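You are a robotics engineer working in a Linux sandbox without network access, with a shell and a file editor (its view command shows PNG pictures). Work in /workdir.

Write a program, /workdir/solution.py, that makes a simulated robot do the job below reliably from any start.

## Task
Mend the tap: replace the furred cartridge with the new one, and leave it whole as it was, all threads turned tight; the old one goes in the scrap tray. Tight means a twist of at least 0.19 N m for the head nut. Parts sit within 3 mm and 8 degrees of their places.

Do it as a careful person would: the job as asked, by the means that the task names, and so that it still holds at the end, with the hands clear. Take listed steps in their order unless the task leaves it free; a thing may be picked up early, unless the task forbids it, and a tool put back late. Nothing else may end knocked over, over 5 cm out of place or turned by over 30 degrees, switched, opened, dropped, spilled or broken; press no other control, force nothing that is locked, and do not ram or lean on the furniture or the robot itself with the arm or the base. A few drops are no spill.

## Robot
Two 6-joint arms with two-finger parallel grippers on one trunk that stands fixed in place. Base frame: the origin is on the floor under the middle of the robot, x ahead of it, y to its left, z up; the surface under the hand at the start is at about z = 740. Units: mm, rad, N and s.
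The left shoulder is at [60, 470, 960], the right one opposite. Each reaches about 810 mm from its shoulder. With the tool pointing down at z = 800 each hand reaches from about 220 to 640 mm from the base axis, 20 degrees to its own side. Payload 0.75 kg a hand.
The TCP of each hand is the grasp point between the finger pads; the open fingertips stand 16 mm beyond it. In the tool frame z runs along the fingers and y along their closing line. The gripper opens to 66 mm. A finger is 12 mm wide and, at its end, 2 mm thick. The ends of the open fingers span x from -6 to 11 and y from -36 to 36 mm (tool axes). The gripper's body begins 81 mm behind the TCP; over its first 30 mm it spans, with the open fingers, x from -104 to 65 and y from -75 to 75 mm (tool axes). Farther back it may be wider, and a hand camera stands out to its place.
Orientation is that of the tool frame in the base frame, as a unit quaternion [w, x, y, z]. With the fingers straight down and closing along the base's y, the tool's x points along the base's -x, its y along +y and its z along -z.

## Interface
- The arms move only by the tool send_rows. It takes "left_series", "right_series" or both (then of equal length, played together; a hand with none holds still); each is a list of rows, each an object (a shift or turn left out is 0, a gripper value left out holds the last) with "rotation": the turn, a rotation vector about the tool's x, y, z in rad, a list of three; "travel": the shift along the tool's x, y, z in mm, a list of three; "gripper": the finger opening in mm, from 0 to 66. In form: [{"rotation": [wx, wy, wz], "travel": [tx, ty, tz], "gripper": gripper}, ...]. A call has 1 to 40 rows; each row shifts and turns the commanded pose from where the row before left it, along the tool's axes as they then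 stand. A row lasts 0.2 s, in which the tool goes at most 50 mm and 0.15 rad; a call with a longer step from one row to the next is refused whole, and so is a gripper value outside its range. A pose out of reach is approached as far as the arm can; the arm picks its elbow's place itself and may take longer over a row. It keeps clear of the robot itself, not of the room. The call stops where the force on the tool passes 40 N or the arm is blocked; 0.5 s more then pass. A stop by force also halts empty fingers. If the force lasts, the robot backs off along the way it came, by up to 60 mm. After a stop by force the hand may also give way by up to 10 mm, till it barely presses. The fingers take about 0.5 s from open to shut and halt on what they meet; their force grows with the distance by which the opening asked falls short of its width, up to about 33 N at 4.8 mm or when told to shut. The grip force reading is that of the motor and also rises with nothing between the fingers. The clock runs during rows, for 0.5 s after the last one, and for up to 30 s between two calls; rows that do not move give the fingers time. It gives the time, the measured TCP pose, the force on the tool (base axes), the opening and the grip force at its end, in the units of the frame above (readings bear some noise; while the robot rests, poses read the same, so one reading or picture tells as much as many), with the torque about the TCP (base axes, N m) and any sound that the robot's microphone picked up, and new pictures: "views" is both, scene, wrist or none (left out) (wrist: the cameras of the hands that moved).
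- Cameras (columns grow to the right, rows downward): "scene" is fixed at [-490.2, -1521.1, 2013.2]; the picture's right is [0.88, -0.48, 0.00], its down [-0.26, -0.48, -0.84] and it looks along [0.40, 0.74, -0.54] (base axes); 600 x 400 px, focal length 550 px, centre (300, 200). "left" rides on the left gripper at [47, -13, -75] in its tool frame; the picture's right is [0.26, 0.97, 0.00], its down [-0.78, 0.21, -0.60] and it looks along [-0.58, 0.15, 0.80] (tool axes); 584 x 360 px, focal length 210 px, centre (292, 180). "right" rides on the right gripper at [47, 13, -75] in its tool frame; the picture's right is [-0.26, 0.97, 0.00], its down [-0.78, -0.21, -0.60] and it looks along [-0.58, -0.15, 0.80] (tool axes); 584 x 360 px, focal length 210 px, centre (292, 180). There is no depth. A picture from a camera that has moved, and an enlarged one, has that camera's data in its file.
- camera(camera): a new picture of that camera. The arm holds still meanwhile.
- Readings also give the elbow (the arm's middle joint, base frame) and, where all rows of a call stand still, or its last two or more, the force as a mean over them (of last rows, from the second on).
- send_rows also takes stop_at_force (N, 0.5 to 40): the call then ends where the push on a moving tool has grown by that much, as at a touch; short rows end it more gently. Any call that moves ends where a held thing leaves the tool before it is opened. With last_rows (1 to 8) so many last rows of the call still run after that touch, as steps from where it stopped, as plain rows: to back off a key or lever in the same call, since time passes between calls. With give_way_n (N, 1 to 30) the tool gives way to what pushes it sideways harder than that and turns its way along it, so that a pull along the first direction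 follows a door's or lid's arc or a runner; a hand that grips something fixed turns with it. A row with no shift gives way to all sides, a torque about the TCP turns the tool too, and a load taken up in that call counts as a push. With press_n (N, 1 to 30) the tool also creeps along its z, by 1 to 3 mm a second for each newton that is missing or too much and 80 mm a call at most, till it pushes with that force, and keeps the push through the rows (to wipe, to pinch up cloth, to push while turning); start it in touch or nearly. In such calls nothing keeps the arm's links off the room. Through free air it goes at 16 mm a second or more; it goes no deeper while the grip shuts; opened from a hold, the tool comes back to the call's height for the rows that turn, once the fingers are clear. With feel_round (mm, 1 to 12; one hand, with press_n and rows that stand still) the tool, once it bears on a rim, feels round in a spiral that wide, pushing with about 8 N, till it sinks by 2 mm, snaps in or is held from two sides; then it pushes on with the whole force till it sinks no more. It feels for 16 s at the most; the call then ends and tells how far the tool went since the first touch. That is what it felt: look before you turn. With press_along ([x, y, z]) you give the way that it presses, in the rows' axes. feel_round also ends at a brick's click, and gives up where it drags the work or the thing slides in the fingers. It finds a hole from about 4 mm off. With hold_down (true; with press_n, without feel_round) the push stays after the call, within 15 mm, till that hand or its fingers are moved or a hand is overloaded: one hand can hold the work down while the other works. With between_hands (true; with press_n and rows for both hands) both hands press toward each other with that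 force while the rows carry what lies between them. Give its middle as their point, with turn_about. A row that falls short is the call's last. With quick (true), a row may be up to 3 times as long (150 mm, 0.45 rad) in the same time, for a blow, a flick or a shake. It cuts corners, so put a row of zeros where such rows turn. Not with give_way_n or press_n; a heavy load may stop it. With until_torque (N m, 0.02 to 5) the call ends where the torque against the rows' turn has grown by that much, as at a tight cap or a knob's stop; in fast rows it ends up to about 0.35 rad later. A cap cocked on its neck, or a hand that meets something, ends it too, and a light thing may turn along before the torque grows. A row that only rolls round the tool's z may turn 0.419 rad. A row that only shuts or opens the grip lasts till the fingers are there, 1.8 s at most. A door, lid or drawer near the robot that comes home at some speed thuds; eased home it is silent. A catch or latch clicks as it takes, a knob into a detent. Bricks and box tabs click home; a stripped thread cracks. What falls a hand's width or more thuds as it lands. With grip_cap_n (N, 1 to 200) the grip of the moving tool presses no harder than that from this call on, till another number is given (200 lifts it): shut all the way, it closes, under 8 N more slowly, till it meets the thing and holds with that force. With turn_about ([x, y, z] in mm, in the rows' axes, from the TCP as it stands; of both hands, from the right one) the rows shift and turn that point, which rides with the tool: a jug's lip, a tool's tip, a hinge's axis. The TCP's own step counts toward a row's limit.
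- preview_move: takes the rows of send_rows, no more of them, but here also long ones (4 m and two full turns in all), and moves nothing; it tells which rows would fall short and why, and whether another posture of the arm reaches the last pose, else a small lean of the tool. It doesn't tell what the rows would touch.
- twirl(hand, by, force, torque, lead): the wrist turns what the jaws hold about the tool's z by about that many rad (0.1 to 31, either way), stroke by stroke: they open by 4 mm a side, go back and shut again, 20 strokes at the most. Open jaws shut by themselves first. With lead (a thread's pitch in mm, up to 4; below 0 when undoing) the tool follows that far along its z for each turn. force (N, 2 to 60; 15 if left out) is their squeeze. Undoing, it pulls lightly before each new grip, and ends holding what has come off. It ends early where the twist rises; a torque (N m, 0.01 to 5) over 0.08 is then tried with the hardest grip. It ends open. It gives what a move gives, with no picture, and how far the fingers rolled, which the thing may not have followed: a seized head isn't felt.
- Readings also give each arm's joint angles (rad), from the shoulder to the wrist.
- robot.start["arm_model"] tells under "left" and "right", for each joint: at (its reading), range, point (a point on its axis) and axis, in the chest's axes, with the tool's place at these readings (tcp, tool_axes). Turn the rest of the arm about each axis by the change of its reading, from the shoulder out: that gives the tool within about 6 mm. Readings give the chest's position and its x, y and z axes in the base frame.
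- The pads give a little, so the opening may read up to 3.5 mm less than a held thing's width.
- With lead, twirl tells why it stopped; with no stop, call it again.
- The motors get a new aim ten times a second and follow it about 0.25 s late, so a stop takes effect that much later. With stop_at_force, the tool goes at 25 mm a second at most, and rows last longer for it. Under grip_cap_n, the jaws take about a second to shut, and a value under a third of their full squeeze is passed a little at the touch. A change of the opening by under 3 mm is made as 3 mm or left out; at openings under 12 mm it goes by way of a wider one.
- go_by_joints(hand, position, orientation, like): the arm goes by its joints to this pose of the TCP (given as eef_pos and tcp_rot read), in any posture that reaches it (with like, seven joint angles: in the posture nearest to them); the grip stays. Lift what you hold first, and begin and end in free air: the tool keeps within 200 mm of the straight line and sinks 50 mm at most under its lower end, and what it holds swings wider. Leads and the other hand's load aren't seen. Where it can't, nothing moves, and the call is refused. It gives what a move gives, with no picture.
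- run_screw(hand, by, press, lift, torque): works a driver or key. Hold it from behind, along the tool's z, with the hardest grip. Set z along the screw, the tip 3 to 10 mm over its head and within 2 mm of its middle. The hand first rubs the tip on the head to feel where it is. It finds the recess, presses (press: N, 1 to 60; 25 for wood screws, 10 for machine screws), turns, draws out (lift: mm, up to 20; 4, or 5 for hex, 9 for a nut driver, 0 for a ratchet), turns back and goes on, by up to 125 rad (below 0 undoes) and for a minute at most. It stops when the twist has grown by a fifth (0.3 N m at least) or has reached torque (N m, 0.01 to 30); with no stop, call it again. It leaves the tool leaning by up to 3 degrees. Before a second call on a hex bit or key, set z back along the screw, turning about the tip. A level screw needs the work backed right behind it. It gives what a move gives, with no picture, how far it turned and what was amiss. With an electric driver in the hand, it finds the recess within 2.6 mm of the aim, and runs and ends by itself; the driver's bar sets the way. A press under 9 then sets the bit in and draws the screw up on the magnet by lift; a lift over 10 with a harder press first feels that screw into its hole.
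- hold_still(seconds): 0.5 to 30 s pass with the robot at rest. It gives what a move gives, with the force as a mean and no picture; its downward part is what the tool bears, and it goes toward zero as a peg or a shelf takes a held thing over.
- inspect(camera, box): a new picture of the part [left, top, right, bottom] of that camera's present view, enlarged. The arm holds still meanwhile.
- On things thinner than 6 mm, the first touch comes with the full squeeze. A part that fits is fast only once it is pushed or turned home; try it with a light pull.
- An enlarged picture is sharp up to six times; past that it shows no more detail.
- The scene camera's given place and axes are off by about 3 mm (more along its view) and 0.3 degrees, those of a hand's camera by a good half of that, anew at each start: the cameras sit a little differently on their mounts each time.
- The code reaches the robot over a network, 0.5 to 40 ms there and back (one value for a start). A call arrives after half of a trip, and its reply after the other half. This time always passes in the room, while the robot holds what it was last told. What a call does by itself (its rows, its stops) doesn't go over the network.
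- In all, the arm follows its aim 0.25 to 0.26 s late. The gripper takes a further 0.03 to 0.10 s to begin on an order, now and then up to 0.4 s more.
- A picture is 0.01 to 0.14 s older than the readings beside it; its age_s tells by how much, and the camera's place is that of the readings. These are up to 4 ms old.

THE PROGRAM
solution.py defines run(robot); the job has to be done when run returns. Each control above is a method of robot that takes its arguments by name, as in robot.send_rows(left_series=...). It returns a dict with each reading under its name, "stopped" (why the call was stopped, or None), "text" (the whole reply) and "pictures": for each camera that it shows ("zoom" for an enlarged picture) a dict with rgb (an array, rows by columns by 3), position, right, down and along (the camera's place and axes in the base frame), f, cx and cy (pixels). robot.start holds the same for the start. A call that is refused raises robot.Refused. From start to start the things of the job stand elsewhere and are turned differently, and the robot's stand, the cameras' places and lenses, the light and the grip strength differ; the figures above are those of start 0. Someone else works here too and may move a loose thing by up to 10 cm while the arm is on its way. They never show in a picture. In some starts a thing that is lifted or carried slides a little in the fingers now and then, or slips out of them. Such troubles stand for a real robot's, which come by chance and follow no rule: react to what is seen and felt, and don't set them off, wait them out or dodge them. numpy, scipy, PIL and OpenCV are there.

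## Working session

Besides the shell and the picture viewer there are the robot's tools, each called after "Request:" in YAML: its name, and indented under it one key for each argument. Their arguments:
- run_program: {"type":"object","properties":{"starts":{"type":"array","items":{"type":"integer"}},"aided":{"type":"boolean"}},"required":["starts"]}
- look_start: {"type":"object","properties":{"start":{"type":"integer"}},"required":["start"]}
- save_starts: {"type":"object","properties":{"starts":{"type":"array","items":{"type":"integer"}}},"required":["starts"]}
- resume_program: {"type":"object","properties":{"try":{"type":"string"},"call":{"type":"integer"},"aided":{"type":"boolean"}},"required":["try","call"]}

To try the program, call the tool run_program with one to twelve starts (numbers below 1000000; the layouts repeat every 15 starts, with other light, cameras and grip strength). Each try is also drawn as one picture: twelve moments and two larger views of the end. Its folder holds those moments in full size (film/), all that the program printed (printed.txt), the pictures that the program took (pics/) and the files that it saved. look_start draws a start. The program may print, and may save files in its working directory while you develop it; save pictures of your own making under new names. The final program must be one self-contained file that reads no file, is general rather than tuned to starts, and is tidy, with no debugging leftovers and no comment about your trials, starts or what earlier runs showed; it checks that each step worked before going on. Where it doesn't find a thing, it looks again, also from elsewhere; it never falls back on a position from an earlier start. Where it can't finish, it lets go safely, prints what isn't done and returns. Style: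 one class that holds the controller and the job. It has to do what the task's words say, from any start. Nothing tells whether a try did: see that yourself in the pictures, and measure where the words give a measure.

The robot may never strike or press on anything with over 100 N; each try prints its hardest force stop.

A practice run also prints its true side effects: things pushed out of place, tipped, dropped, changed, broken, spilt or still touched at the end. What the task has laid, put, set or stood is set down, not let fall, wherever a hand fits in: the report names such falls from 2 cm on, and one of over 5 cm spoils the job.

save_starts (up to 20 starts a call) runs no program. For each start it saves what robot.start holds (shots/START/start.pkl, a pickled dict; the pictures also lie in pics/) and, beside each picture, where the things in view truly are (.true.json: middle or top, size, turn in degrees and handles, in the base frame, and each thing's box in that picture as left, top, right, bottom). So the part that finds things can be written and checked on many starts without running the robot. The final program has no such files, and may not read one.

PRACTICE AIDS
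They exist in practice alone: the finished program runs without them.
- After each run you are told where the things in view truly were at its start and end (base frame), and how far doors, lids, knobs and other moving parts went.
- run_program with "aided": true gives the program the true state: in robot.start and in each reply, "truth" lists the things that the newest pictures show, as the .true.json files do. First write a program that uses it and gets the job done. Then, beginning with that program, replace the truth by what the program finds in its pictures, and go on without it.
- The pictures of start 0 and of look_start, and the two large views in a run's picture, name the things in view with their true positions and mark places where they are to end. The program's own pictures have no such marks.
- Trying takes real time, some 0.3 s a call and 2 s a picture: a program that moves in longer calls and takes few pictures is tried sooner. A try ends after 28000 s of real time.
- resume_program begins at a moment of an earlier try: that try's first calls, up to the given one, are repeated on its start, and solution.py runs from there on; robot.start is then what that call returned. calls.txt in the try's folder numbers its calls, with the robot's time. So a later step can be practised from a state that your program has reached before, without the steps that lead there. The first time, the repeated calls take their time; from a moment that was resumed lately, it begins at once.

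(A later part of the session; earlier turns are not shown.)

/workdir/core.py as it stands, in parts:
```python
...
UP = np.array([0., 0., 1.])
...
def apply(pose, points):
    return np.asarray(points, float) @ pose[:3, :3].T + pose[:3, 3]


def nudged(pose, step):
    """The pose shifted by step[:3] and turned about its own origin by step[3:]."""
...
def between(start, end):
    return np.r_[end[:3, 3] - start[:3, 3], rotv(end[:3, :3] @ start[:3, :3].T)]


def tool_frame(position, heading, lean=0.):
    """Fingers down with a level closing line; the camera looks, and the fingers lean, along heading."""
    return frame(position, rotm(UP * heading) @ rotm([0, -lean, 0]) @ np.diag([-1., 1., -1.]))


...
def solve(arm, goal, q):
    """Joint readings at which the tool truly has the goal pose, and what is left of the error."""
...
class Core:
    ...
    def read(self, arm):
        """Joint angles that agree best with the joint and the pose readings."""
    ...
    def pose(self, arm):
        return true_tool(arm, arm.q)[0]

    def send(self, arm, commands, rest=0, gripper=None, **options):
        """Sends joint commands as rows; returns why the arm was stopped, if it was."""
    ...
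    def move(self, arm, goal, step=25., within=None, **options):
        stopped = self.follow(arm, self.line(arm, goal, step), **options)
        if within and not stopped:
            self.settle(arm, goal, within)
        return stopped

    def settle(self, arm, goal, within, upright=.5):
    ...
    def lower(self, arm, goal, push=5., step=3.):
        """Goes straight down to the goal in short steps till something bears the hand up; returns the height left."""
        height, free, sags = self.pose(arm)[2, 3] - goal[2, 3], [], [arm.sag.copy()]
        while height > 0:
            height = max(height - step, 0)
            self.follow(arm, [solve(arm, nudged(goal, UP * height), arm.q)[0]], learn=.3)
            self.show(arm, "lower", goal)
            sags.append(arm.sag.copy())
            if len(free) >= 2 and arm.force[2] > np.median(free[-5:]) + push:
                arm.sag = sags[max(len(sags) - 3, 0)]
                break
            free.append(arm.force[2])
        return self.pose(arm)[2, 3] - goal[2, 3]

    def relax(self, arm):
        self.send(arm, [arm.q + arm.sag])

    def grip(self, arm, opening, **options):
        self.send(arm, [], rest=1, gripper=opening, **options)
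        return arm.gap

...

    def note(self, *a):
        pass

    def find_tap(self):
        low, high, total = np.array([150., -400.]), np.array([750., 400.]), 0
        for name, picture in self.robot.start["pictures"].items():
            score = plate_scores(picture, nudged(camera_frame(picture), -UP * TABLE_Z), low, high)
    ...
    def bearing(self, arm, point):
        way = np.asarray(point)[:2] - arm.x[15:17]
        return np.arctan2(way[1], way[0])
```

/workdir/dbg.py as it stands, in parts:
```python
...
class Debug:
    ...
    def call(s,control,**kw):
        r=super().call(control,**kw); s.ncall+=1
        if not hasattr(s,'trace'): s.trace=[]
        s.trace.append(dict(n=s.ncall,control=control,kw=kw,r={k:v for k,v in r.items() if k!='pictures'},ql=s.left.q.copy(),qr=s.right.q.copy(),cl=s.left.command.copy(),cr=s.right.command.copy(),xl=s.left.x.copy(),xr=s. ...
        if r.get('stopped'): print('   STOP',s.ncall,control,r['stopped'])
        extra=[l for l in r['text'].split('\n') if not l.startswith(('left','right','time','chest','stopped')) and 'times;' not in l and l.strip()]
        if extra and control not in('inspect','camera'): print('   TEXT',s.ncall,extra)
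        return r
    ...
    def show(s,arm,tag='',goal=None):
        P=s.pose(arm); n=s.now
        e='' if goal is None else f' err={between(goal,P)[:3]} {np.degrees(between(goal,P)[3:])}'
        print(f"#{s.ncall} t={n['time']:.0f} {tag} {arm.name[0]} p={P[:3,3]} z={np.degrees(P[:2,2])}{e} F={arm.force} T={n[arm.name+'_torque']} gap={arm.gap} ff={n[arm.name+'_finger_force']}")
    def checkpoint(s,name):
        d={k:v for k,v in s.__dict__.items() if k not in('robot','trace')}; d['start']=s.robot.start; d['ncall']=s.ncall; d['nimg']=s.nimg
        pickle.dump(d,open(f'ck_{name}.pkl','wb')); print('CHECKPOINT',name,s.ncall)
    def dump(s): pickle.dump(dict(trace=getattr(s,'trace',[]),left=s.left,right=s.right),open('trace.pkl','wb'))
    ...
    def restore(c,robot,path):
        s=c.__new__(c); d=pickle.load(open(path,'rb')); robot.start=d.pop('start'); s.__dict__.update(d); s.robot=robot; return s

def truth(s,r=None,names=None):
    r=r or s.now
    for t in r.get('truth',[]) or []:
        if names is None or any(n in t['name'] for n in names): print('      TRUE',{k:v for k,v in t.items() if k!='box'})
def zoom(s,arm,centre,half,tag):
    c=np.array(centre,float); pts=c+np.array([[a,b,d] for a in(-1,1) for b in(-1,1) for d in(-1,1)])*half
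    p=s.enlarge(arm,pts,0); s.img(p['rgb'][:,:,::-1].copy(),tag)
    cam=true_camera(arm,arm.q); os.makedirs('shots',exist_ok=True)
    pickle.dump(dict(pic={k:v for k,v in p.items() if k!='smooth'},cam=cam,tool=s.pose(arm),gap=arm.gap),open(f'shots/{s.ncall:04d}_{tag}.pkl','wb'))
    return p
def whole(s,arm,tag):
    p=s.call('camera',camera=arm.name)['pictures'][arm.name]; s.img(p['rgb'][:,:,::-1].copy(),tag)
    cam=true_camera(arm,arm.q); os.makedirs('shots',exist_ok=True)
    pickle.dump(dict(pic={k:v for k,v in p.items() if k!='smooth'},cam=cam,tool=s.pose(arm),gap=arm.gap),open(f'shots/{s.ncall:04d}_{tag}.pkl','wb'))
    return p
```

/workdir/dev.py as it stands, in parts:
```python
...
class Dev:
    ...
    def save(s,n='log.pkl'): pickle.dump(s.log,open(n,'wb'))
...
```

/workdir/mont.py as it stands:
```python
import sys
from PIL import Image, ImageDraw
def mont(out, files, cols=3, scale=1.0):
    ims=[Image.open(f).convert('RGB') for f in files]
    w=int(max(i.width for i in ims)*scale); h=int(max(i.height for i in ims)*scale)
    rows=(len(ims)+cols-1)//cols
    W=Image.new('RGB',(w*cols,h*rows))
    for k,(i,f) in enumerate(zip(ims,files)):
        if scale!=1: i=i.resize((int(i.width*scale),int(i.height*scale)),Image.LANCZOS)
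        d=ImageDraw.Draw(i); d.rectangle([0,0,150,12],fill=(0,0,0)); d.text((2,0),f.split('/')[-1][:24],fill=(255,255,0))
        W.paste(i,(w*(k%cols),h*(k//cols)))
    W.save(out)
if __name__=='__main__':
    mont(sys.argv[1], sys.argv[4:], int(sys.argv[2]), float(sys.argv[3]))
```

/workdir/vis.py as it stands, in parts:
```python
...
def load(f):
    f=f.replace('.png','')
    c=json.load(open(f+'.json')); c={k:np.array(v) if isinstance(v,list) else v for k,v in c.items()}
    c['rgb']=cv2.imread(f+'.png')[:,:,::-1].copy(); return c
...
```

View /tmp/m.png

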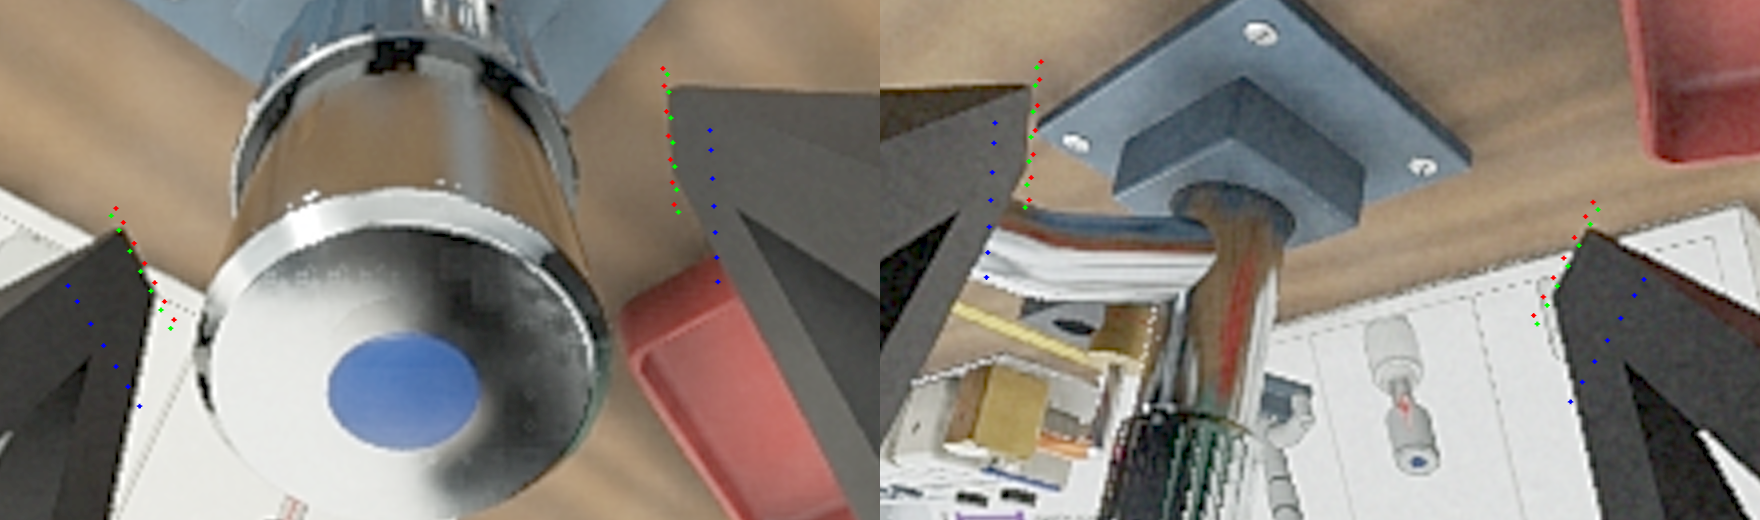

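```bash
cd /workdir && python3 - <<'EOF'
s=open('core.py').read()
s=s.replace("""            self.show(arm, "lower", goal)
""","""            self.tick(arm, goal)
""")
s=s.replace("""    def note(self, *a):
        pass
""","""    def note(self, *a):
        pass

    def tick(self, *a):
        pass
""")
open('core.py','w').write(s)
s=open('dbg.py').read()
s=s.replace("'chest','stopped'))","'chest','stopped','stops so'))")
s=s.replace("""    def checkpoint(s,name):""","""    def tick(s,arm,goal):
        e=between(goal,s.pose(arm)); s.ticks.append(f'{e[2]:.0f}({e[0]:.1f},{e[1]:.1f}|{arm.force[2]:.0f})')
    def lower(s,*a,**k):
        s.ticks=[]; r=super().lower(*a,**k); print(f'   lower#{s.ncall}',' '.join(s.ticks),'->',np.round(r,1)); return r
    def checkpoint(s,name):""")
s=s.replace("""print('      TRUE',{k:v for k,v in t.items() if k!='box'})""","""print('      TRUE',t['name'],t.get('centre'),'tilt',t.get('tilt'),'yaw',t.get('yaw'),t.get('foot_top_z'))""")
s=s.replace("""F={arm.force} T={n[arm.name+'_torque']} gap={arm.gap} ff={n[arm.name+'_finger_force']}")""","""Fz={arm.force[2]} Tz={n[arm.name+'_torque'][2]} gap={arm.gap}")""")
s=s.replace("""e='' if goal is None else f' err={between(goal,P)[:3]} {np.degrees(between(goal,P)[3:])}'""","""e=f'p={P[:3,3].round(1)}' if goal is None else f'err={between(goal,P)[:3].round(1)} {np.degrees(between(goal,P)[3:]).round(1)}'""")
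s=s.replace("""{arm.name[0]} p={P[:3,3]} z={np.degrees(P[:2,2])}{e}""","""{arm.name[0]} {e}""")
open('dbg.py','w').write(s)
EOF
cat > solution.py <<'EOF'
import sys,os; sys.path.insert(0,'/workdir')
from dbg import *
class J(Debug,Core): pass
def at(point,heading,lean,local):
    g=tool_frame([0,0,0],heading,lean); g[:3,3]=np.array(point)-g[:3,:3]@local; return g
def run(robot):
    s=J.restore(robot,'/workdir/runs/011_start4/ck_atring.pkl')
    try:
        L,R=s.left,s.right
        b=s.bearing(R,[0,0]); e6=np.eye(6)[5]; TIP=[3.5,0,16]; PAD=[2.5,0,0]
        def sh(t,a=R,g=None): s.show(a,t,g)
        s.move(R,at([0,0,150],b,0,TIP),8,within=1); s.grip(R,18)
        h=s.lower(R,at([0,0,130],b,0,TIP),step=2)+130; s.relax(R); print('ring top',h)
        s.move(R,at([0,0,h+3],b,0,TIP)); s.grip(R,42)
        g=at([0,0,h-6],b,0,TIP); s.move(R,g,3); s.settle(R,g,.7,1); s.relax(R); sh('at',R,g)
        s.grip(R,0); sh('grip',R,g); zoom(s,L,[0,0,140],[25,25,40],'obsz')
        g=at([0,0,200],b,0,TIP); s.move(R,g,10); sh('up')
        zoom(s,R,apply(s.pose(R),[0,0,10]),[18,18,18],'ringheld'); whole(s,L,'obs'); truth(s,names=['thrust','furred'])
        if [t for t in s.now['truth'] if 'furred' in t['name']][0]['centre'][2]>880: return
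        P=[50,-135]; bp=s.bearing(R,P)
        s.move(R,at([*P,200],bp,0,TIP))
        g=at([*P,108],bp,0,TIP); s.move(R,g,15,within=.7); sh('over',R,g); whole(s,R,'w'); truth(s,names=['thrust'])
        s.checkpoint('ringover')
        s.lower(R,at([*P,45],bp,0,TIP),step=4); s.relax(R)
        s.grip(R,44); s.move(R,tool_frame([*P,130],bp),10); whole(s,R,'w'); truth(s,names=['thrust','new'])
        s.move(R,tool_frame([*P,240],bp))
        bl=s.bearing(L,[0,0]); u=np.array([np.cos(bl),np.sin(bl),0]); G=[3,0,6]
        s.move(L,tool_frame(-u*60+UP*220,bl,.5)); s.grip(L,30)
        s.move(L,at([0,0,205],bl,.5,G),within=1.5); g=at([0,0,160],bl,.5,G); s.move(L,g,10,within=.8); sh('atold',L,g); whole(s,L,'atold')
        s.grip(L,0); sh('grip',L,g); s.move(L,at([0,0,215],bl,.5,G),8); whole(s,L,'old'); truth(s,names=['furred'])
        T=[18,202]; bt=s.bearing(L,T)
        s.move(L,at([*T,215],bt-.9,.5,G)); g=at([*T,92],bt-.9,.5,G); s.move(L,g,15,within=1.5); whole(s,L,'old'); truth(s,names=['furred'])
        s.lower(L,at([*T,70],bt-.9,.5,G)); s.relax(L); s.grip(L,30); s.move(L,at([*T,180],bt-.9,.5,G),10); whole(s,L,'tray'); truth(s,names=['furred'])
        s.move(L,tool_frame(-u*170+UP*200,bl,.4)); s.grip(L,66); s.move(L,tool_frame(-u*170+UP*130,bl,.6),rest=1)
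        s.move(R,tool_frame([*P,130],bp)); s.grip(R,30); g=at([*P,82],bp,0,PAD); s.move(R,g,10,within=.7); s.relax(R); sh('atnew',R,g); whole(s,R,'atnew')
        s.grip(R,0); sh('grip',R,g); s.move(R,at([*P,120],bp,0,PAD),8); s.spare_in_holder=False
        s.move(R,at([*P,225],bp,0,PAD)); s.move(R,at([0,0,225],b,0,PAD)); 
        g=at([0,0,210],b,0,PAD); s.move(R,g,10,within=.7); sh('over',R,g); whole(s,R,'newheld'); truth(s,names=['thrust','new']); zoom(s,L,[0,0,145],[25,25,40],'obsz')
        s.checkpoint('newover')
        s.lower(R,at([0,0,156],b,0,PAD),step=4); s.relax(R); s.grip(R,60); s.move(R,tool_frame([0,0,230],b),10); whole(s,R,'w'); truth(s,names=['thrust','new'])
        N=[-67,-205.6]; bn=s.bearing(R,N)
        s.move(R,tool_frame([*N,230],bn)); s.move(R,tool_frame([*N,90],bn)); g=tool_frame([*N,24],bn); s.move(R,g,10,within=.7); s.relax(R); s.grip(R,0); sh('nut',R,g)
        s.move(R,tool_frame([*N,215],bn)); s.move(R,tool_frame([0,0,215],b)); g=tool_frame([0,0,208],b); s.move(R,g,10,within=.7); sh('over',R,g); zoom(s,R,apply(s.pose(R),[0,0,-5]),[22,22,22],'nutheld'); whole(s,R,'w'); truth(s,names=['nut','spring'])
        s.checkpoint('nutover')
        s.lower(R,tool_frame([0,0,130],b),step=4); zoom(s,L,[0,0,145],[25,25,40],'obsz'); whole(s,R,'w'); truth(s,names=['nut','spring'])
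        s.checkpoint('nuton')
    finally: s.dump()
EOF
```

```text
(no output)
```

Request:
resume_program:
  try: "011_start4"
  call: 207
  aided: true

```text
start 4: the program ran to its end; ended at 434 s after 159 calls; force stops 0; side effects: tp nut is still touched; picture: runs/013_start4/film.png
truly, at the start (base frame, mm): new cartridge middle [446.0, -175.0, 789.0], turned -90.0 degrees; head nut middle [396.0, -40.0, 871.0], turned -90.0 degrees; push cap middle [396.0, -40.0, 904.0], turned -90.0 degrees; scrap top [414.0, 162.0, 744.0], turned -109.0 degrees; leaflet middle [619.0, -127.0, 873.0], turned -88.0 degrees; blue connector middle [398.0, -424.0, 748.0], turned -90.0 degrees; scrap tray middle [414.0, 162.0, 755.0], turned -109.0 degrees; blue tube middle [270.0, -460.0, 743.0]; blue connector middle [398.0, -496.0, 748.0], turned -90.0 degrees
truly, at the end (base frame, mm): new cartridge middle [396.0, -40.0, 872.0], turned -76.0 degrees; thrust ring middle [396.0, -39.0, 877.0], turned -94.0 degrees; return spring middle [396.0, -39.0, 904.0], turned 63.0 degrees; head nut middle [396.0, -39.0, 880.0], turned 67.0 degrees; push cap middle [327.0, -180.0, 758.0], turned -96.0 degrees; furred cartridge middle [412.0, 158.0, 789.0], turned -127.0 degrees; scrap top [414.0, 162.0, 744.0], turned -109.0 degrees; scrap tray middle [414.0, 162.0, 755.0], turned -109.0 degrees; leaflet middle [619.0, -127.0, 873.0], turned -88.0 degrees; blue connector middle [398.0, -424.0, 748.0], turned -90.0 degrees
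NT ringover 244
   lower#258 60(1.7,0.9|2) 54(-0.6,-0.2|3) 49(-1.2,-1.6|1) 49(0.3,1.2|1) 44(-0.1,-0.0|3) 40(-0.7,0.3|3) 35(-0.1,0.6|3) 31(0.0,0.6|2) 28(-0.4,-0.5|2) 24(0.8,2.1|1) 19(-0.2,0.2|2) 15(0.1,-1.0|3) 10(-0.5,0.6|3) 9(-0.2,0.2|8) -> 9.3
      TRUE new cartridge [446.0, -175.0, 789.0] tilt 0 yaw -90.0 [744.0, 835.0]
      TRUE thrust ring [445.0, -175.0, 795.0] tilt 0 yaw -108.0 [790.0, 799.0]
#273 t=343 atold l err=[ 0.4 -0.   0.9] [ 0.2  0.2 -0.1] Fz=0.6 Tz=0.01 gap=30.0
#275 t=344 grip l err=[ 0.3  1.1 -0.8] [ 0.4  0.  -0.2] Fz=0.1 Tz=0.04 gap=7.8
      TRUE furred cartridge [397.0, -40.0, 924.0] tilt 1 yaw -91.0 [878.0, 969.0]
      TRUE furred cartridge [412.0, 160.0, 803.0] tilt 1 yaw -127.0 [757.0, 849.0]
   lower#288 21(-0.5,-1.7|1) 16(-0.0,0.0|2) 14(0.4,-1.5|1) 9(-1.3,0.0|1) 8(0.4,-0.9|2) 8(1.7,-2.5|8) -> 7.8
      TRUE furred cartridge [412.0, 158.0, 789.0] tilt 0 yaw -127.0 [744.0, 835.0]
#299 t=373 atnew r err=[-0.8 -0.3 -0.9] [-0.3  0.4 -0. ] Fz=-0.7 Tz=-0.03 gap=29.5
#301 t=374 grip r err=[-0.1  0.4 -1. ] [-0.1  0.2 -0.1] Fz=0.5 Tz=-0.08 gap=8.0
#313 t=387 over r err=[0.1 0.3 0.7] [ 0.  -0.1  0.1] Fz=-3.5 Tz=-0.06 gap=7.8
      TRUE new cartridge [396.0, -39.0, 919.0] tilt 0 yaw -76.0 [873.0, 964.0]
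      TRUE thrust ring [396.0, -39.0, 924.0] tilt 0 yaw -94.0 [919.0, 928.0]
CHECKPOINT newover 315
   lower#328 51(1.5,-0.4|2) 46(0.0,-0.0|1) 43(0.4,-0.1|1) 38(0.3,-0.6|2) 36(-0.1,-0.3|2) 31(-0.1,-0.1|2) 26(0.1,-0.1|1) 21(-0.6,-0.4|2) 18(-0.3,-0.6|-0) 13(0.3,-0.8|-2) 15(-0.3,-0.0|-2) 8(-0.3,0.4|3) 8(-0.0,0.5|6) -> 7.7
      TRUE new cartridge [396.0, -40.0, 871.0] tilt 0 yaw -76.0 [826.0, 917.0]
      TRUE thrust ring [396.0, -40.0, 877.0] tilt 0 yaw -94.0 [872.0, 881.0]
#338 t=412 nut r err=[-0.4  0.1  0.8] [0.1 0.1 0.3] Fz=-0.1 Tz=0.03 gap=43.3
#345 t=421 over r err=[0.4 0.5 0.3] [-0.1 -0.1  0.1] Fz=-0.7 Tz=0.06 gap=43.3
      TRUE return spring [398.0, -39.0, 969.0] tilt 0 yaw 69.0 [958.0, 980.0]
      TRUE head nut [398.0, -38.0, 944.0] tilt 0 yaw 69.0 [923.0, 966.0]
CHECKPOINT nutover 347
   lower#364 70(1.2,-0.3|1) 68(-0.2,0.8|0) 65(0.6,0.5|1) 62(1.3,0.3|-1) 62(-0.6,1.5|0) 52(0.7,-0.4|0) 47(-0.7,-1.0|-2) 44(-0.8,0.1|-0) 43(-0.2,0.5|-0) 39(-0.0,0.4|0) 35(-0.2,-0.5|2) 31(0.3,-0.2|3) 27(0.5,-0.3|3) 23(0.5,-0.3|2) 16(-0.8,-0.1|-0) 15(0.6,0.5|-2) 14(-0.1,0.5|9) -> 13.9
      TRUE return spring [396.0, -39.0, 904.0] tilt 3 yaw 63.0 [893.0, 916.0]
      TRUE head nut [396.0, -39.0, 880.0] tilt 3 yaw 67.0 [857.0, 903.0]
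CHECKPOINT nuton 366
```

```bash
cd /workdir/runs/013_start4 && cat printed.txt | cut -c1-420 | head -32; cd dbg; python3 /workdir/mont.py /tmp/m.png 4 .75 $(ls *.jpg | grep -v sight)
```

```text
   lower#216 16(-1.1,-2.0|3) 18(0.7,0.5|-1) 14(-0.8,0.6|3) 13(0.4,-0.3|-1) 13(1.3,0.3|5) 13(1.3,0.3|13) -> 12.9
ring top 142.88348960468159
#232 t=306 at r err=[ 0.9 -0.6 -0.2] [-0.1 -0.3  0.2] Fz=-1.6 Tz=0.03 gap=42.1
#233 t=307 grip r err=[ 0.6 -0.1 -0.3] [ 0.2 -0.2  0.1] Fz=-0.1 Tz=-0.01 gap=28.6
#235 t=309 up r p=[  3.7   3.3 217.8] Fz=-3.7 Tz=0.03 gap=28.6
      TRUE thrust ring [397.0, -40.0, 941.0] tilt 0 yaw -94.0 [937.0, 946.0]
      TRUE furred cartridge [396.0, -40.0, 871.0] tilt 0 yaw -91.0 [826.0, 917.0]
#243 t=316 over r err=[-0.2  0.1  0.5] [ 0.3 -0.  -0.5] Fz=-1.7 Tz=-0.09 gap=28.6
      TRUE thrust ring [446.0, -175.0, 849.0] tilt 1 yaw -109.0 [844.0, 853.0]
CHECKPOINT ringover 244
   lower#258 60(1.7,0.9|2) 54(-0.6,-0.2|3) 49(-1.2,-1.6|1) 49(0.3,1.2|1) 44(-0.1,-0.0|3) 40(-0.7,0.3|3) 35(-0.1,0.6|3) 31(0.0,0.6|2) 28(-0.4,-0.5|2) 24(0.8,2.1|1) 19(-0.2,0.2|2) 15(0.1,-1.0|3) 10(-0.5,0.6|3) 9(-0.2,0.2|8) -> 9.3
      TRUE new cartridge [446.0, -175.0, 789.0] tilt 0 yaw -90.0 [744.0, 835.0]
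      TRUE thrust ring [445.0, -175.0, 795.0] tilt 0 yaw -108.0 [790.0, 799.0]
#273 t=343 atold l err=[ 0.4 -0.   0.9] [ 0.2  0.2 -0.1] Fz=0.6 Tz=0.01 gap=30.0
#275 t=344 grip l err=[ 0.3  1.1 -0.8] [ 0.4  0.  -0.2] Fz=0.1 Tz=0.04 gap=7.8
      TRUE furred cartridge [397.0, -40.0, 924.0] tilt 1 yaw -91.0 [878.0, 969.0]
      TRUE furred cartridge [412.0, 160.0, 803.0] tilt 1 yaw -127.0 [757.0, 849.0]
   lower#288 21(-0.5,-1.7|1) 16(-0.0,0.0|2) 14(0.4,-1.5|1) 9(-1.3,0.0|1) 8(0.4,-0.9|2) 8(1.7,-2.5|8) -> 7.8
      TRUE furred cartridge [412.0, 158.0, 789.0] tilt 0 yaw -127.0 [744.0, 835.0]
#299 t=373 atnew r err=[-0.8 -0.3 -0.9] [-0.3  0.4 -0. ] Fz=-0.7 Tz=-0.03 gap=29.5
#301 t=374 grip r err=[-0.1  0.4 -1. ] [-0.1  0.2 -0.1] Fz=0.5 Tz=-0.08 gap=8.0
#313 t=387 over r err=[0.1 0.3 0.7] [ 0.  -0.1  0.1] Fz=-3.5 Tz=-0.06 gap=7.8
      TRUE new cartridge [396.0, -39.0, 919.0] tilt 0 yaw -76.0 [873.0, 964.0]
      TRUE thrust ring [396.0, -39.0, 924.0] tilt 0 yaw -94.0 [919.0, 928.0]
CHECKPOINT newover 315
   lower#328 51(1.5,-0.4|2) 46(0.0,-0.0|1) 43(0.4,-0.1|1) 38(0.3,-0.6|2) 36(-0.1,-0.3|2) 31(-0.1,-0.1|2) 26(0.1,-0.1|1) 21(-0.6,-0.4|2) 18(-0.3,-0.6|-0) 13(0.3,-0.8|-2) 15(-0.3,-0.0|-2) 8(-0.3,0.4|3) 8(-0.0,0.5|6) -> 7.7
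      TRUE new cartridge [396.0, -40.0, 871.0] tilt 0 yaw -76.0 [826.0, 917.0]
      TRUE thrust ring [396.0, -40.0, 877.0] tilt 0 yaw -94.0 [872.0, 881.0]
#338 t=412 nut r err=[-0.4  0.1  0.8] [0.1 0.1 0.3] Fz=-0.1 Tz=0.03 gap=43.3
#345 t=421 over r err=[0.4 0.5 0.3] [-0.1 -0.1  0.1] Fz=-0.7 Tz=0.06 gap=43.3
      TRUE return spring [398.0, -39.0, 969.0] tilt 0 yaw 69.0 [958.0, 980.0]
      TRUE head nut [398.0, -38.0, 944.0] tilt 0 yaw 69.0 [923.0, 966.0]
```

View /tmp/m.png

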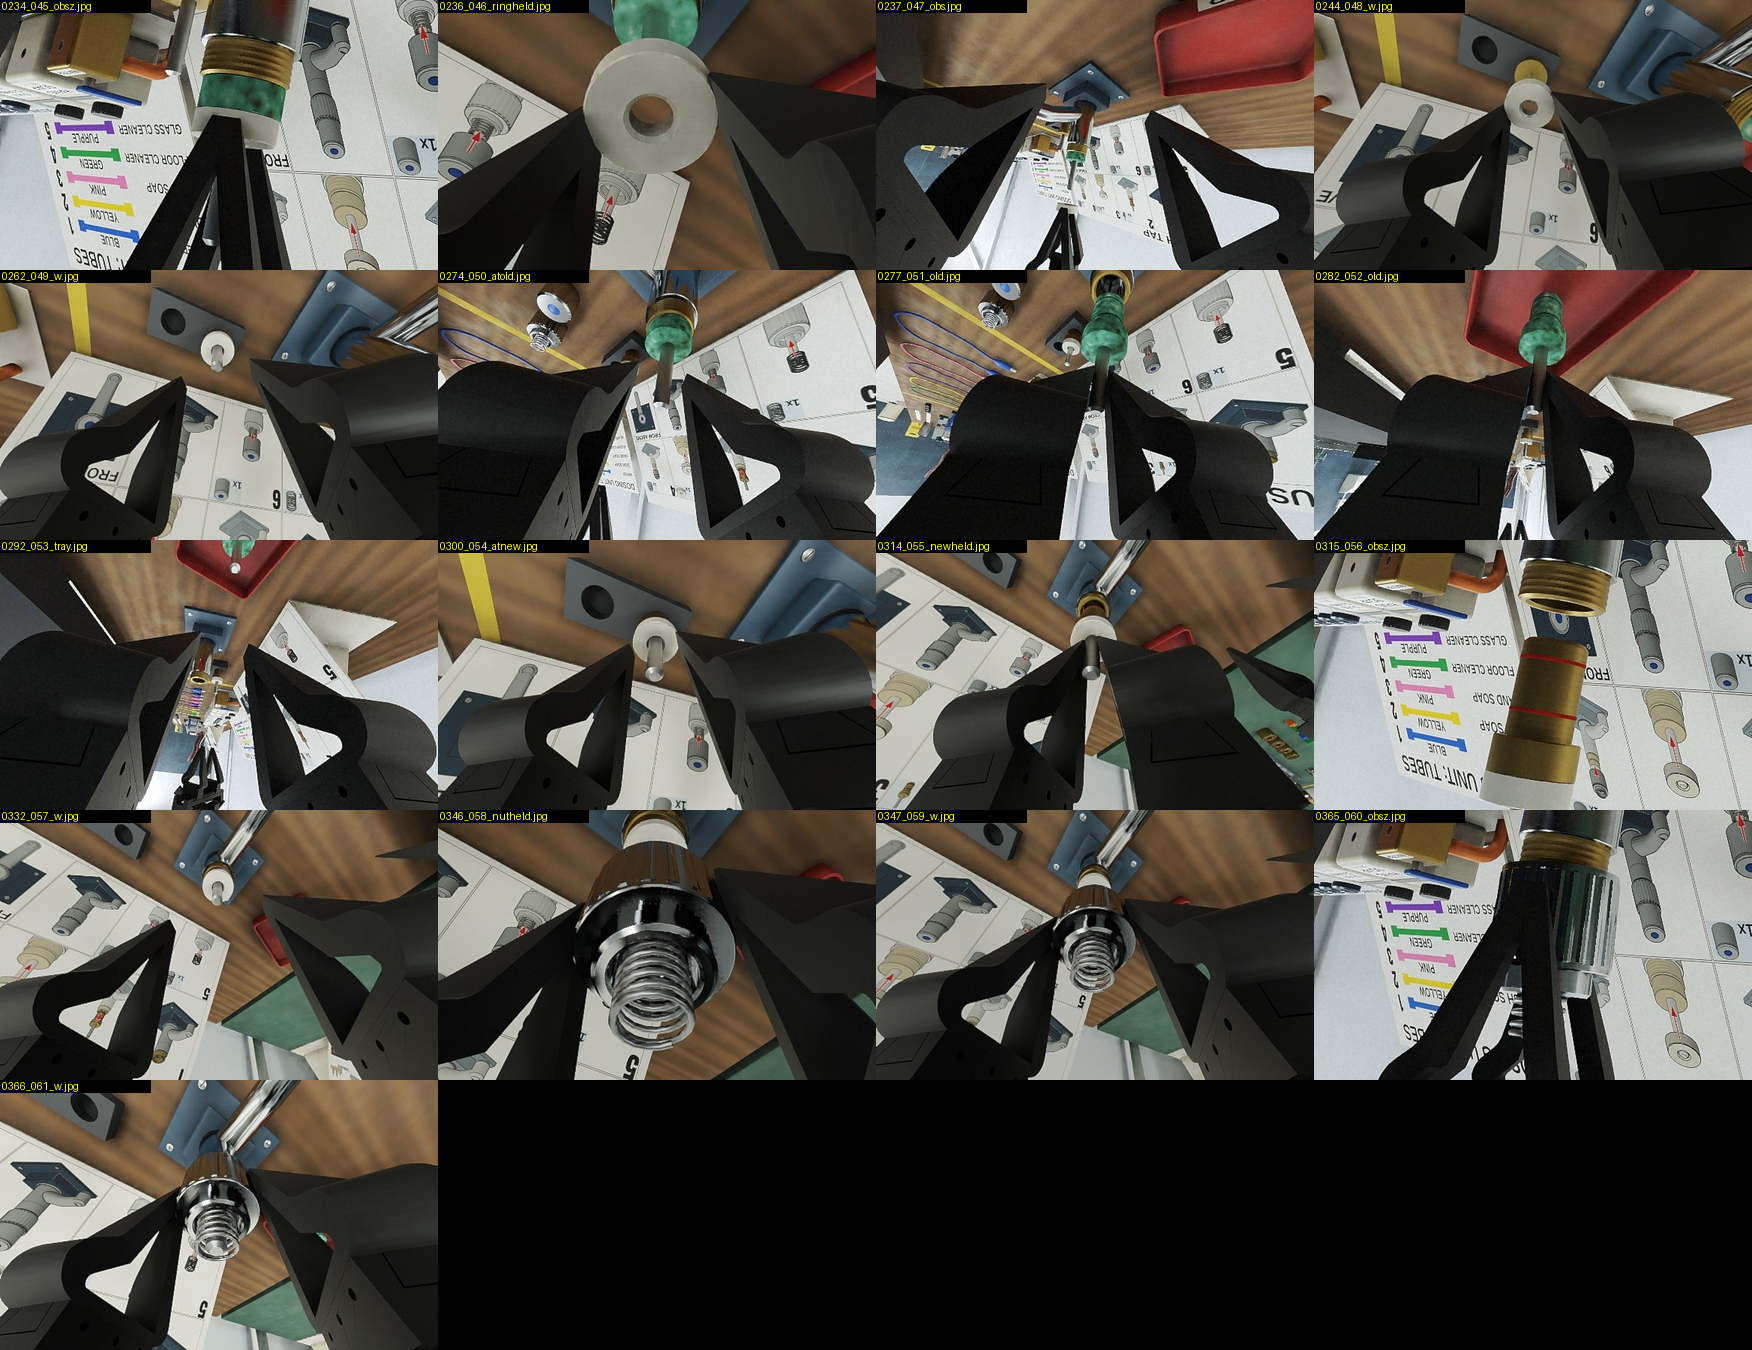

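```bash
cd /workdir && cat > solution.py <<'EOF'
import sys,os; sys.path.insert(0,'/workdir')
from dbg import *
class J(Debug,Core): pass
def run(robot):
    s=J.restore(robot,'/workdir/runs/013_start4/ck_nuton.pkl')
    try:
        L,R=s.left,s.right
        b=s.bearing(R,[0,0]); e6=np.eye(6)[5]
        def roll(a,step=.14,down=0,**k):
            n=int(abs(a)/step)+1; dq=solve(R,nudged(s.pose(R),-UP*down),R.q)[0]-R.q
            return s.send(R,[R.command+(e6*a+dq)*(i+1)/n for i in range(n)],**k)
        def sh(t): s.show(R,t+f' q6={R.q[5]:.3f} lag6={(R.command-R.q)[5]*1e3:.0f}')
        s.relax(R); s.grip(R,58); whole(s,L,'obs'); truth(s,names=['nut'])
        for st in range(6):
            roll(-2-R.q[5]); g=tool_frame([0,0,143-1.6*st],b+2); s.settle(R,g,1.); s.relax(R); s.grip(R,0); sh('grip')
            roll(0,down=4)
            if st<4: roll(4,down=1.6,until_torque=.25); sh('stroke')
            else:
                out=[]
                for k in range(40):
                    roll(.1,down=.04); out.append(f"{R.q[5]:.2f}:{(R.command-R.q)[5]*1e3:.0f}/{s.now['right_torque'][2]:.2f}")
                    if abs(s.now['right_torque'][2])>.3: break
                print(' '.join(out))
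            whole(s,L,'obs'); truth(s,names=['nut'])
            if abs(s.now['right_torque'][2])>.3: break
            s.relax(R); s.grip(R,58)
        s.checkpoint('seated')
        out=[]
        for k in range(60):
            roll(.02); out.append(f"{R.q[5]:.2f}:{(R.command-R.q)[5]*1e3:.0f}/{s.now['right_torque'][2]:.2f}")
        print(' '.join(out)); whole(s,L,'obs'); truth(s,names=['nut'])
    finally: s.dump()
EOF
```

```text
(no output)
```

Request:
resume_program:
  try: "013_start4"
  call: 366
  aided: true

```text
start 4: the program ran to its end; ended at 589 s after 143 calls; force stops 0; side effects: tp nut is still touched; picture: runs/014_start4/film.png
truly, at the start (base frame, mm): new cartridge middle [446.0, -175.0, 789.0], turned -90.0 degrees; head nut middle [396.0, -40.0, 871.0], turned -90.0 degrees; push cap middle [396.0, -40.0, 904.0], turned -90.0 degrees; scrap top [414.0, 162.0, 744.0], turned -109.0 degrees; leaflet middle [619.0, -127.0, 873.0], turned -88.0 degrees; blue connector middle [398.0, -424.0, 748.0], turned -90.0 degrees; scrap tray middle [414.0, 162.0, 755.0], turned -109.0 degrees; blue tube middle [270.0, -460.0, 743.0]; blue connector middle [398.0, -496.0, 748.0], turned -90.0 degrees
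truly, at the end (base frame, mm): new cartridge middle [396.0, -40.0, 871.0], turned -76.0 degrees; return spring middle [396.0, -40.0, 896.0], turned 47.0 degrees; head nut middle [396.0, -40.0, 872.0], turned 41.0 degrees; push cap middle [327.0, -180.0, 758.0], turned -96.0 degrees; furred cartridge middle [413.0, 134.0, 761.0], turned -175.0 degrees; scrap top [414.0, 154.0, 744.0], turned -109.0 degrees; scrap tray middle [414.0, 154.0, 755.0], turned -109.0 degrees; leaflet middle [619.0, -127.0, 873.0], turned -88.0 degrees; blue connector middle [398.0, -424.0, 748.0], turned -90.0 degrees
      TRUE head nut [396.0, -40.0, 879.0] tilt 0 yaw 55.0 [857.0, 900.0]
#373 t=442 grip q6=-1.999 lag6=3 r p=[ -0.2   0.  144.9] Fz=1.3 Tz=0.03 gap=41.4
#375 t=449 stroke q6=1.993 lag6=12 r p=[  0.1   0.4 143.3] Fz=3.9 Tz=0.11 gap=41.3
      TRUE head nut [396.0, -40.0, 878.0] tilt 0 yaw -171.0 [856.0, 899.0]
#385 t=462 grip q6=-2.000 lag6=2 r p=[ -0.4   0.5 139.8] Fz=-0.6 Tz=0.05 gap=43.1
#387 t=470 stroke q6=1.987 lag6=16 r p=[  0.2   0.1 138.3] Fz=4.2 Tz=0.12 gap=43.0
      TRUE head nut [396.0, -40.0, 876.0] tilt 0 yaw -38.0 [854.0, 897.0]
#395 t=482 grip q6=-1.997 lag6=3 r p=[  0.1   0.5 140.6] Fz=0.9 Tz=0.03 gap=42.8
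#397 t=489 stroke q6=1.991 lag6=15 r p=[ -0.5   1.  139. ] Fz=7.0 Tz=0.1 gap=42.1
      TRUE head nut [396.0, -40.0, 874.0] tilt 0 yaw 91.0 [853.0, 896.0]
#405 t=502 grip q6=-2.004 lag6=3 r p=[  0.3   0.4 138.1] Fz=0.1 Tz=0.06 gap=41.4
#407 t=509 stroke q6=1.981 lag6=18 r p=[  0.1   0.6 136.1] Fz=6.0 Tz=0.14 gap=41.3
      TRUE head nut [396.0, -40.0, 873.0] tilt 0 yaw -135.0 [851.0, 894.0]
#416 t=521 grip q6=-2.016 lag6=11 r p=[ -0.5   0.4 137.6] Fz=-0.3 Tz=-0.02 gap=43.1
-1.93:20/0.13 -1.82:17/0.12 -1.72:18/0.14 -1.62:18/0.11 -1.52:15/0.11 -1.42:18/0.11 -1.33:23/0.10 -1.22:17/0.14 -1.12:16/0.15 -1.02:18/0.11 -0.92:17/0.10 -0.82:18/0.12 -0.72:17/0.12 -0.62:16/0.14 -0.52:17/0.15 -0.42:19/0.13 -0.32:20/0.15 -0.22:18/0.09 -0.13:21/0.11 -0.03:21/0.11 0.07:21/0.12 0.17:24/0.14 0.28:14/0.12 0.37:21/0.13 0.48:20/0.11 0.57:23/0.15 0.68:18/0.14 0.77:20/0.18 0.87:22/0.28 0.97:24/0.32
      TRUE head nut [396.0, -40.0, 872.0] tilt 0 yaw 55.0 [850.0, 893.0]
CHECKPOINT seated 448
0.99:29/0.34 1.00:31/0.38 1.03:29/0.40 1.05:26/0.40 1.07:27/0.43 1.09:26/0.41 1.11:20/0.33 1.13:24/0.24 1.16:18/0.15 1.18:17/0.20 1.20:14/0.14 1.22:19/0.22 1.24:19/0.24 1.26:18/0.23 1.27:26/0.35 1.28:30/0.44 1.31:23/0.43 1.33:27/0.44 1.34:34/0.46 1.37:25/0.41 1.38:31/0.48 1.41:21/0.43 1.43:24/0.44 1.44:33/0.53 1.46:31/0.68 1.48:35/0.76 1.49:41/0.79 1.52:37/0.74 1.54:34/0.78 1.56:33/0.63 1.58:35/0.69 1.61:29/0.67 1.63:30/0.65 1.64:38/0.66 1.66:33/0.59 1.70:15/0.09 1.72:19/0.24 1.73:20/0.32 1.75:24/0.37 1.78:17/0.22 1.79:21/0.20 1.82:18/0.26 1.84:19/0.32 1.85:21/0.37 1.87:21/0.39 1.89:28/0.43 1.91:26/0.47 1.93:23/0.49 1.94:31/0.55 1.96:30/0.62 1.98:30/0.65 2.00:35/0.70 2.02:31/0.61 2.04:33/0.68 2.07:30/0.64 2.08:36/0.63 2.11:23/0.46 2.13:29/0.65 2.15:23/0.46 2.18:20/0.41
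      TRUE head nut [396.0, -40.0, 872.0] tilt 0 yaw 41.0 [850.0, 893.0]
```

```bash
cd /workdir/runs/014_start4 && cat printed.txt | cut -c1-220 | head -24
```

```text
      TRUE head nut [396.0, -40.0, 879.0] tilt 0 yaw 55.0 [857.0, 900.0]
#373 t=442 grip q6=-1.999 lag6=3 r p=[ -0.2   0.  144.9] Fz=1.3 Tz=0.03 gap=41.4
#375 t=449 stroke q6=1.993 lag6=12 r p=[  0.1   0.4 143.3] Fz=3.9 Tz=0.11 gap=41.3
      TRUE head nut [396.0, -40.0, 878.0] tilt 0 yaw -171.0 [856.0, 899.0]
#385 t=462 grip q6=-2.000 lag6=2 r p=[ -0.4   0.5 139.8] Fz=-0.6 Tz=0.05 gap=43.1
#387 t=470 stroke q6=1.987 lag6=16 r p=[  0.2   0.1 138.3] Fz=4.2 Tz=0.12 gap=43.0
      TRUE head nut [396.0, -40.0, 876.0] tilt 0 yaw -38.0 [854.0, 897.0]
#395 t=482 grip q6=-1.997 lag6=3 r p=[  0.1   0.5 140.6] Fz=0.9 Tz=0.03 gap=42.8
#397 t=489 stroke q6=1.991 lag6=15 r p=[ -0.5   1.  139. ] Fz=7.0 Tz=0.1 gap=42.1
      TRUE head nut [396.0, -40.0, 874.0] tilt 0 yaw 91.0 [853.0, 896.0]
#405 t=502 grip q6=-2.004 lag6=3 r p=[  0.3   0.4 138.1] Fz=0.1 Tz=0.06 gap=41.4
#407 t=509 stroke q6=1.981 lag6=18 r p=[  0.1   0.6 136.1] Fz=6.0 Tz=0.14 gap=41.3
      TRUE head nut [396.0, -40.0, 873.0] tilt 0 yaw -135.0 [851.0, 894.0]
#416 t=521 grip q6=-2.016 lag6=11 r p=[ -0.5   0.4 137.6] Fz=-0.3 Tz=-0.02 gap=43.1
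-1.93:20/0.13 -1.82:17/0.12 -1.72:18/0.14 -1.62:18/0.11 -1.52:15/0.11 -1.42:18/0.11 -1.33:23/0.10 -1.22:17/0.14 -1.12:16/0.15 -1.02:18/0.11 -0.92:17/0.10 -0.82:18/0.12 -0.72:17/0.12 -0.62:16/0.14 -0.52:17/0.15 -0.42:19/0
      TRUE head nut [396.0, -40.0, 872.0] tilt 0 yaw 55.0 [850.0, 893.0]
CHECKPOINT seated 448
0.99:29/0.34 1.00:31/0.38 1.03:29/0.40 1.05:26/0.40 1.07:27/0.43 1.09:26/0.41 1.11:20/0.33 1.13:24/0.24 1.16:18/0.15 1.18:17/0.20 1.20:14/0.14 1.22:19/0.22 1.24:19/0.24 1.26:18/0.23 1.27:26/0.35 1.28:30/0.44 1.31:23/0.43
      TRUE head nut [396.0, -40.0, 872.0] tilt 0 yaw 41.0 [850.0, 893.0]
```

```bash
cd /workdir/runs/014_start4 && ls dbg film; python3 /workdir/mont.py /tmp/m.png 4 .6 dbg/*.jpg; python3 - <<'EOF'
import pickle
T=pickle.load(open('trace.pkl','rb'))['trace']
for t in T:
    r=t['r']
    if t['control']=='camera':
        print(t['n'],r.get('time'),[(x['name'],x.get('centre'),x.get('tilt')) for x in r['truth'] if x['name'] in('furred cartridge','scrap tray')], t['ql'].round(3))
EOF
```

```text
dbg:
0369_062_obs.jpg
0376_063_obs.jpg
0388_064_obs.jpg
0398_065_obs.jpg
0408_066_obs.jpg
0448_067_obs.jpg
0509_068_obs.jpg

film:
00_285s.png
01_300s.png
02_335s.png
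03_353s.png
04_372s.png
05_392s.png
06_436s.png
07_459s.png
08_489s.png
09_517s.png
10_574s.png
11_589s.png
369 None [('furred cartridge', [413.0, 134.0, 761.0], 84), ('scrap tray', [414.0, 154.0, 755.0], 0)] [ 0.977  0.188  2.177  0.03   0.182 -0.047]
376 None [('furred cartridge', [413.0, 134.0, 761.0], 84), ('scrap tray', [414.0, 154.0, 755.0], 0)] [ 0.977  0.188  2.177  0.03   0.183 -0.047]
388 None [('furred cartridge', [413.0, 134.0, 761.0], 84), ('scrap tray', [414.0, 154.0, 755.0], 0)] [ 0.977  0.188  2.177  0.03   0.182 -0.047]
398 None [('furred cartridge', [413.0, 134.0, 761.0], 84), ('scrap tray', [414.0, 154.0, 755.0], 0)] [ 0.977  0.188  2.177  0.03   0.182 -0.047]
408 None [('furred cartridge', [413.0, 134.0, 761.0], 84), ('scrap tray', [414.0, 154.0, 755.0], 0)] [ 0.977  0.189  2.177  0.03   0.182 -0.047]
448 None [('furred cartridge', [413.0, 134.0, 761.0], 84), ('scrap tray', [414.0, 154.0, 755.0], 0)] [ 0.977  0.189  2.176  0.03   0.182 -0.047]
509 None [('furred cartridge', [413.0, 134.0, 761.0], 84), ('scrap tray', [414.0, 154.0, 755.0], 0)] [ 0.977  0.189  2.176  0.03   0.182 -0.047]
```

View /workdir/runs/014_start4/film.png

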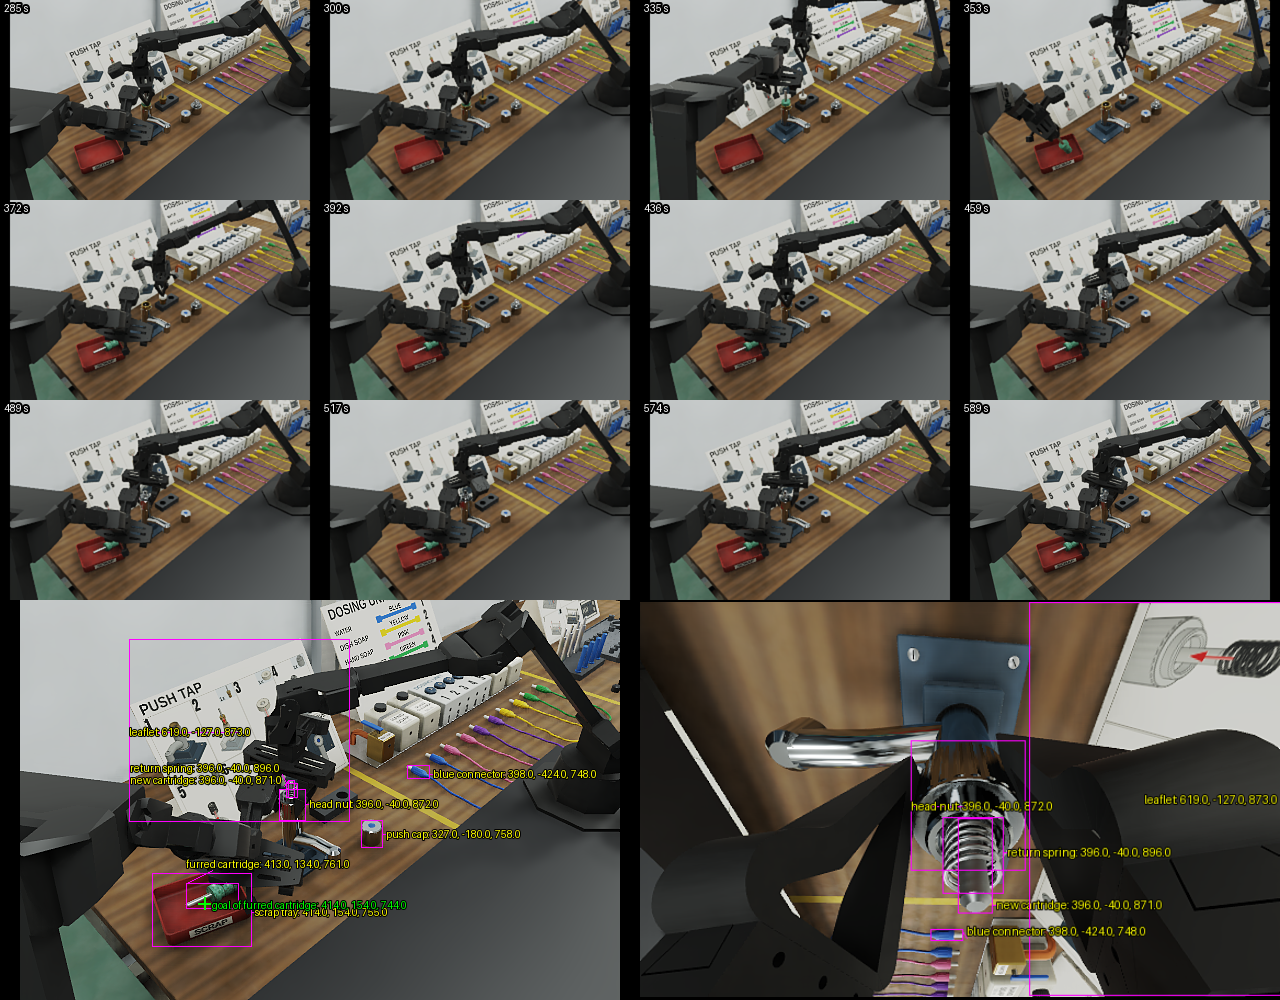

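```bash
cd /workdir/runs && ls 013_start4/film; python3 - <<'EOF'
from PIL import Image
import glob
a=[Image.open(f) for f in ('014_start4/film/02_335s.png','014_start4/film/03_353s.png','014_start4/film/04_372s.png')]
print(a[0].size)
W=Image.new('RGB',(1800,600))
for i,im in enumerate(a): W.paste(im.crop((60,120,320,380)).resize((600,600),Image.LANCZOS),(600*i,0))
W.save('/tmp/m.png')
EOF
sed -n '272,294p' 014_start4/calls.txt | tr '\n' ';'; echo;  sed -n '272,294p' 013_start4/calls.txt | tr '\n' ';'
```

```text
00_285s.png
01_300s.png
02_300s.png
03_317s.png
04_335s.png
05_353s.png
06_353s.png
07_372s.png
08_392s.png
09_414s.png
10_414s.png
11_434s.png
(640, 400)
272 342.2 s send_rows;273 342.9 s send_rows;274 343.0 s camera;275 343.9 s send_rows;276 346.3 s send_rows;277 346.3 s camera;278 349.0 s send_rows;279 351.8 s send_rows;280 352.5 s send_rows;281 353.2 s send_rows;282 353.3 s camera;283 354.0 s send_rows;284 354.8 s send_rows;285 355.5 s send_rows;286 356.2 s send_rows;287 356.9 s send_rows;288 357.7 s send_rows;289 358.4 s send_rows;290 359.3 s send_rows;291 362.5 s send_rows;292 362.5 s camera;293 364.9 s send_rows;294 366.0 s send_rows;
272 342.2 s send_rows;273 342.9 s send_rows;274 343.0 s camera;275 343.9 s send_rows;276 346.3 s send_rows;277 346.3 s camera;278 349.0 s send_rows;279 351.8 s send_rows;280 352.5 s send_rows;281 353.2 s send_rows;282 353.3 s camera;283 354.0 s send_rows;284 354.8 s send_rows;285 355.5 s send_rows;286 356.3 s send_rows;287 357.1 s send_rows;288 358.0 s send_rows;289 358.7 s send_rows;290 359.6 s send_rows;291 362.8 s send_rows;292 362.8 s camera;293 365.2 s send_rows;294 366.3 s send_rows;
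```

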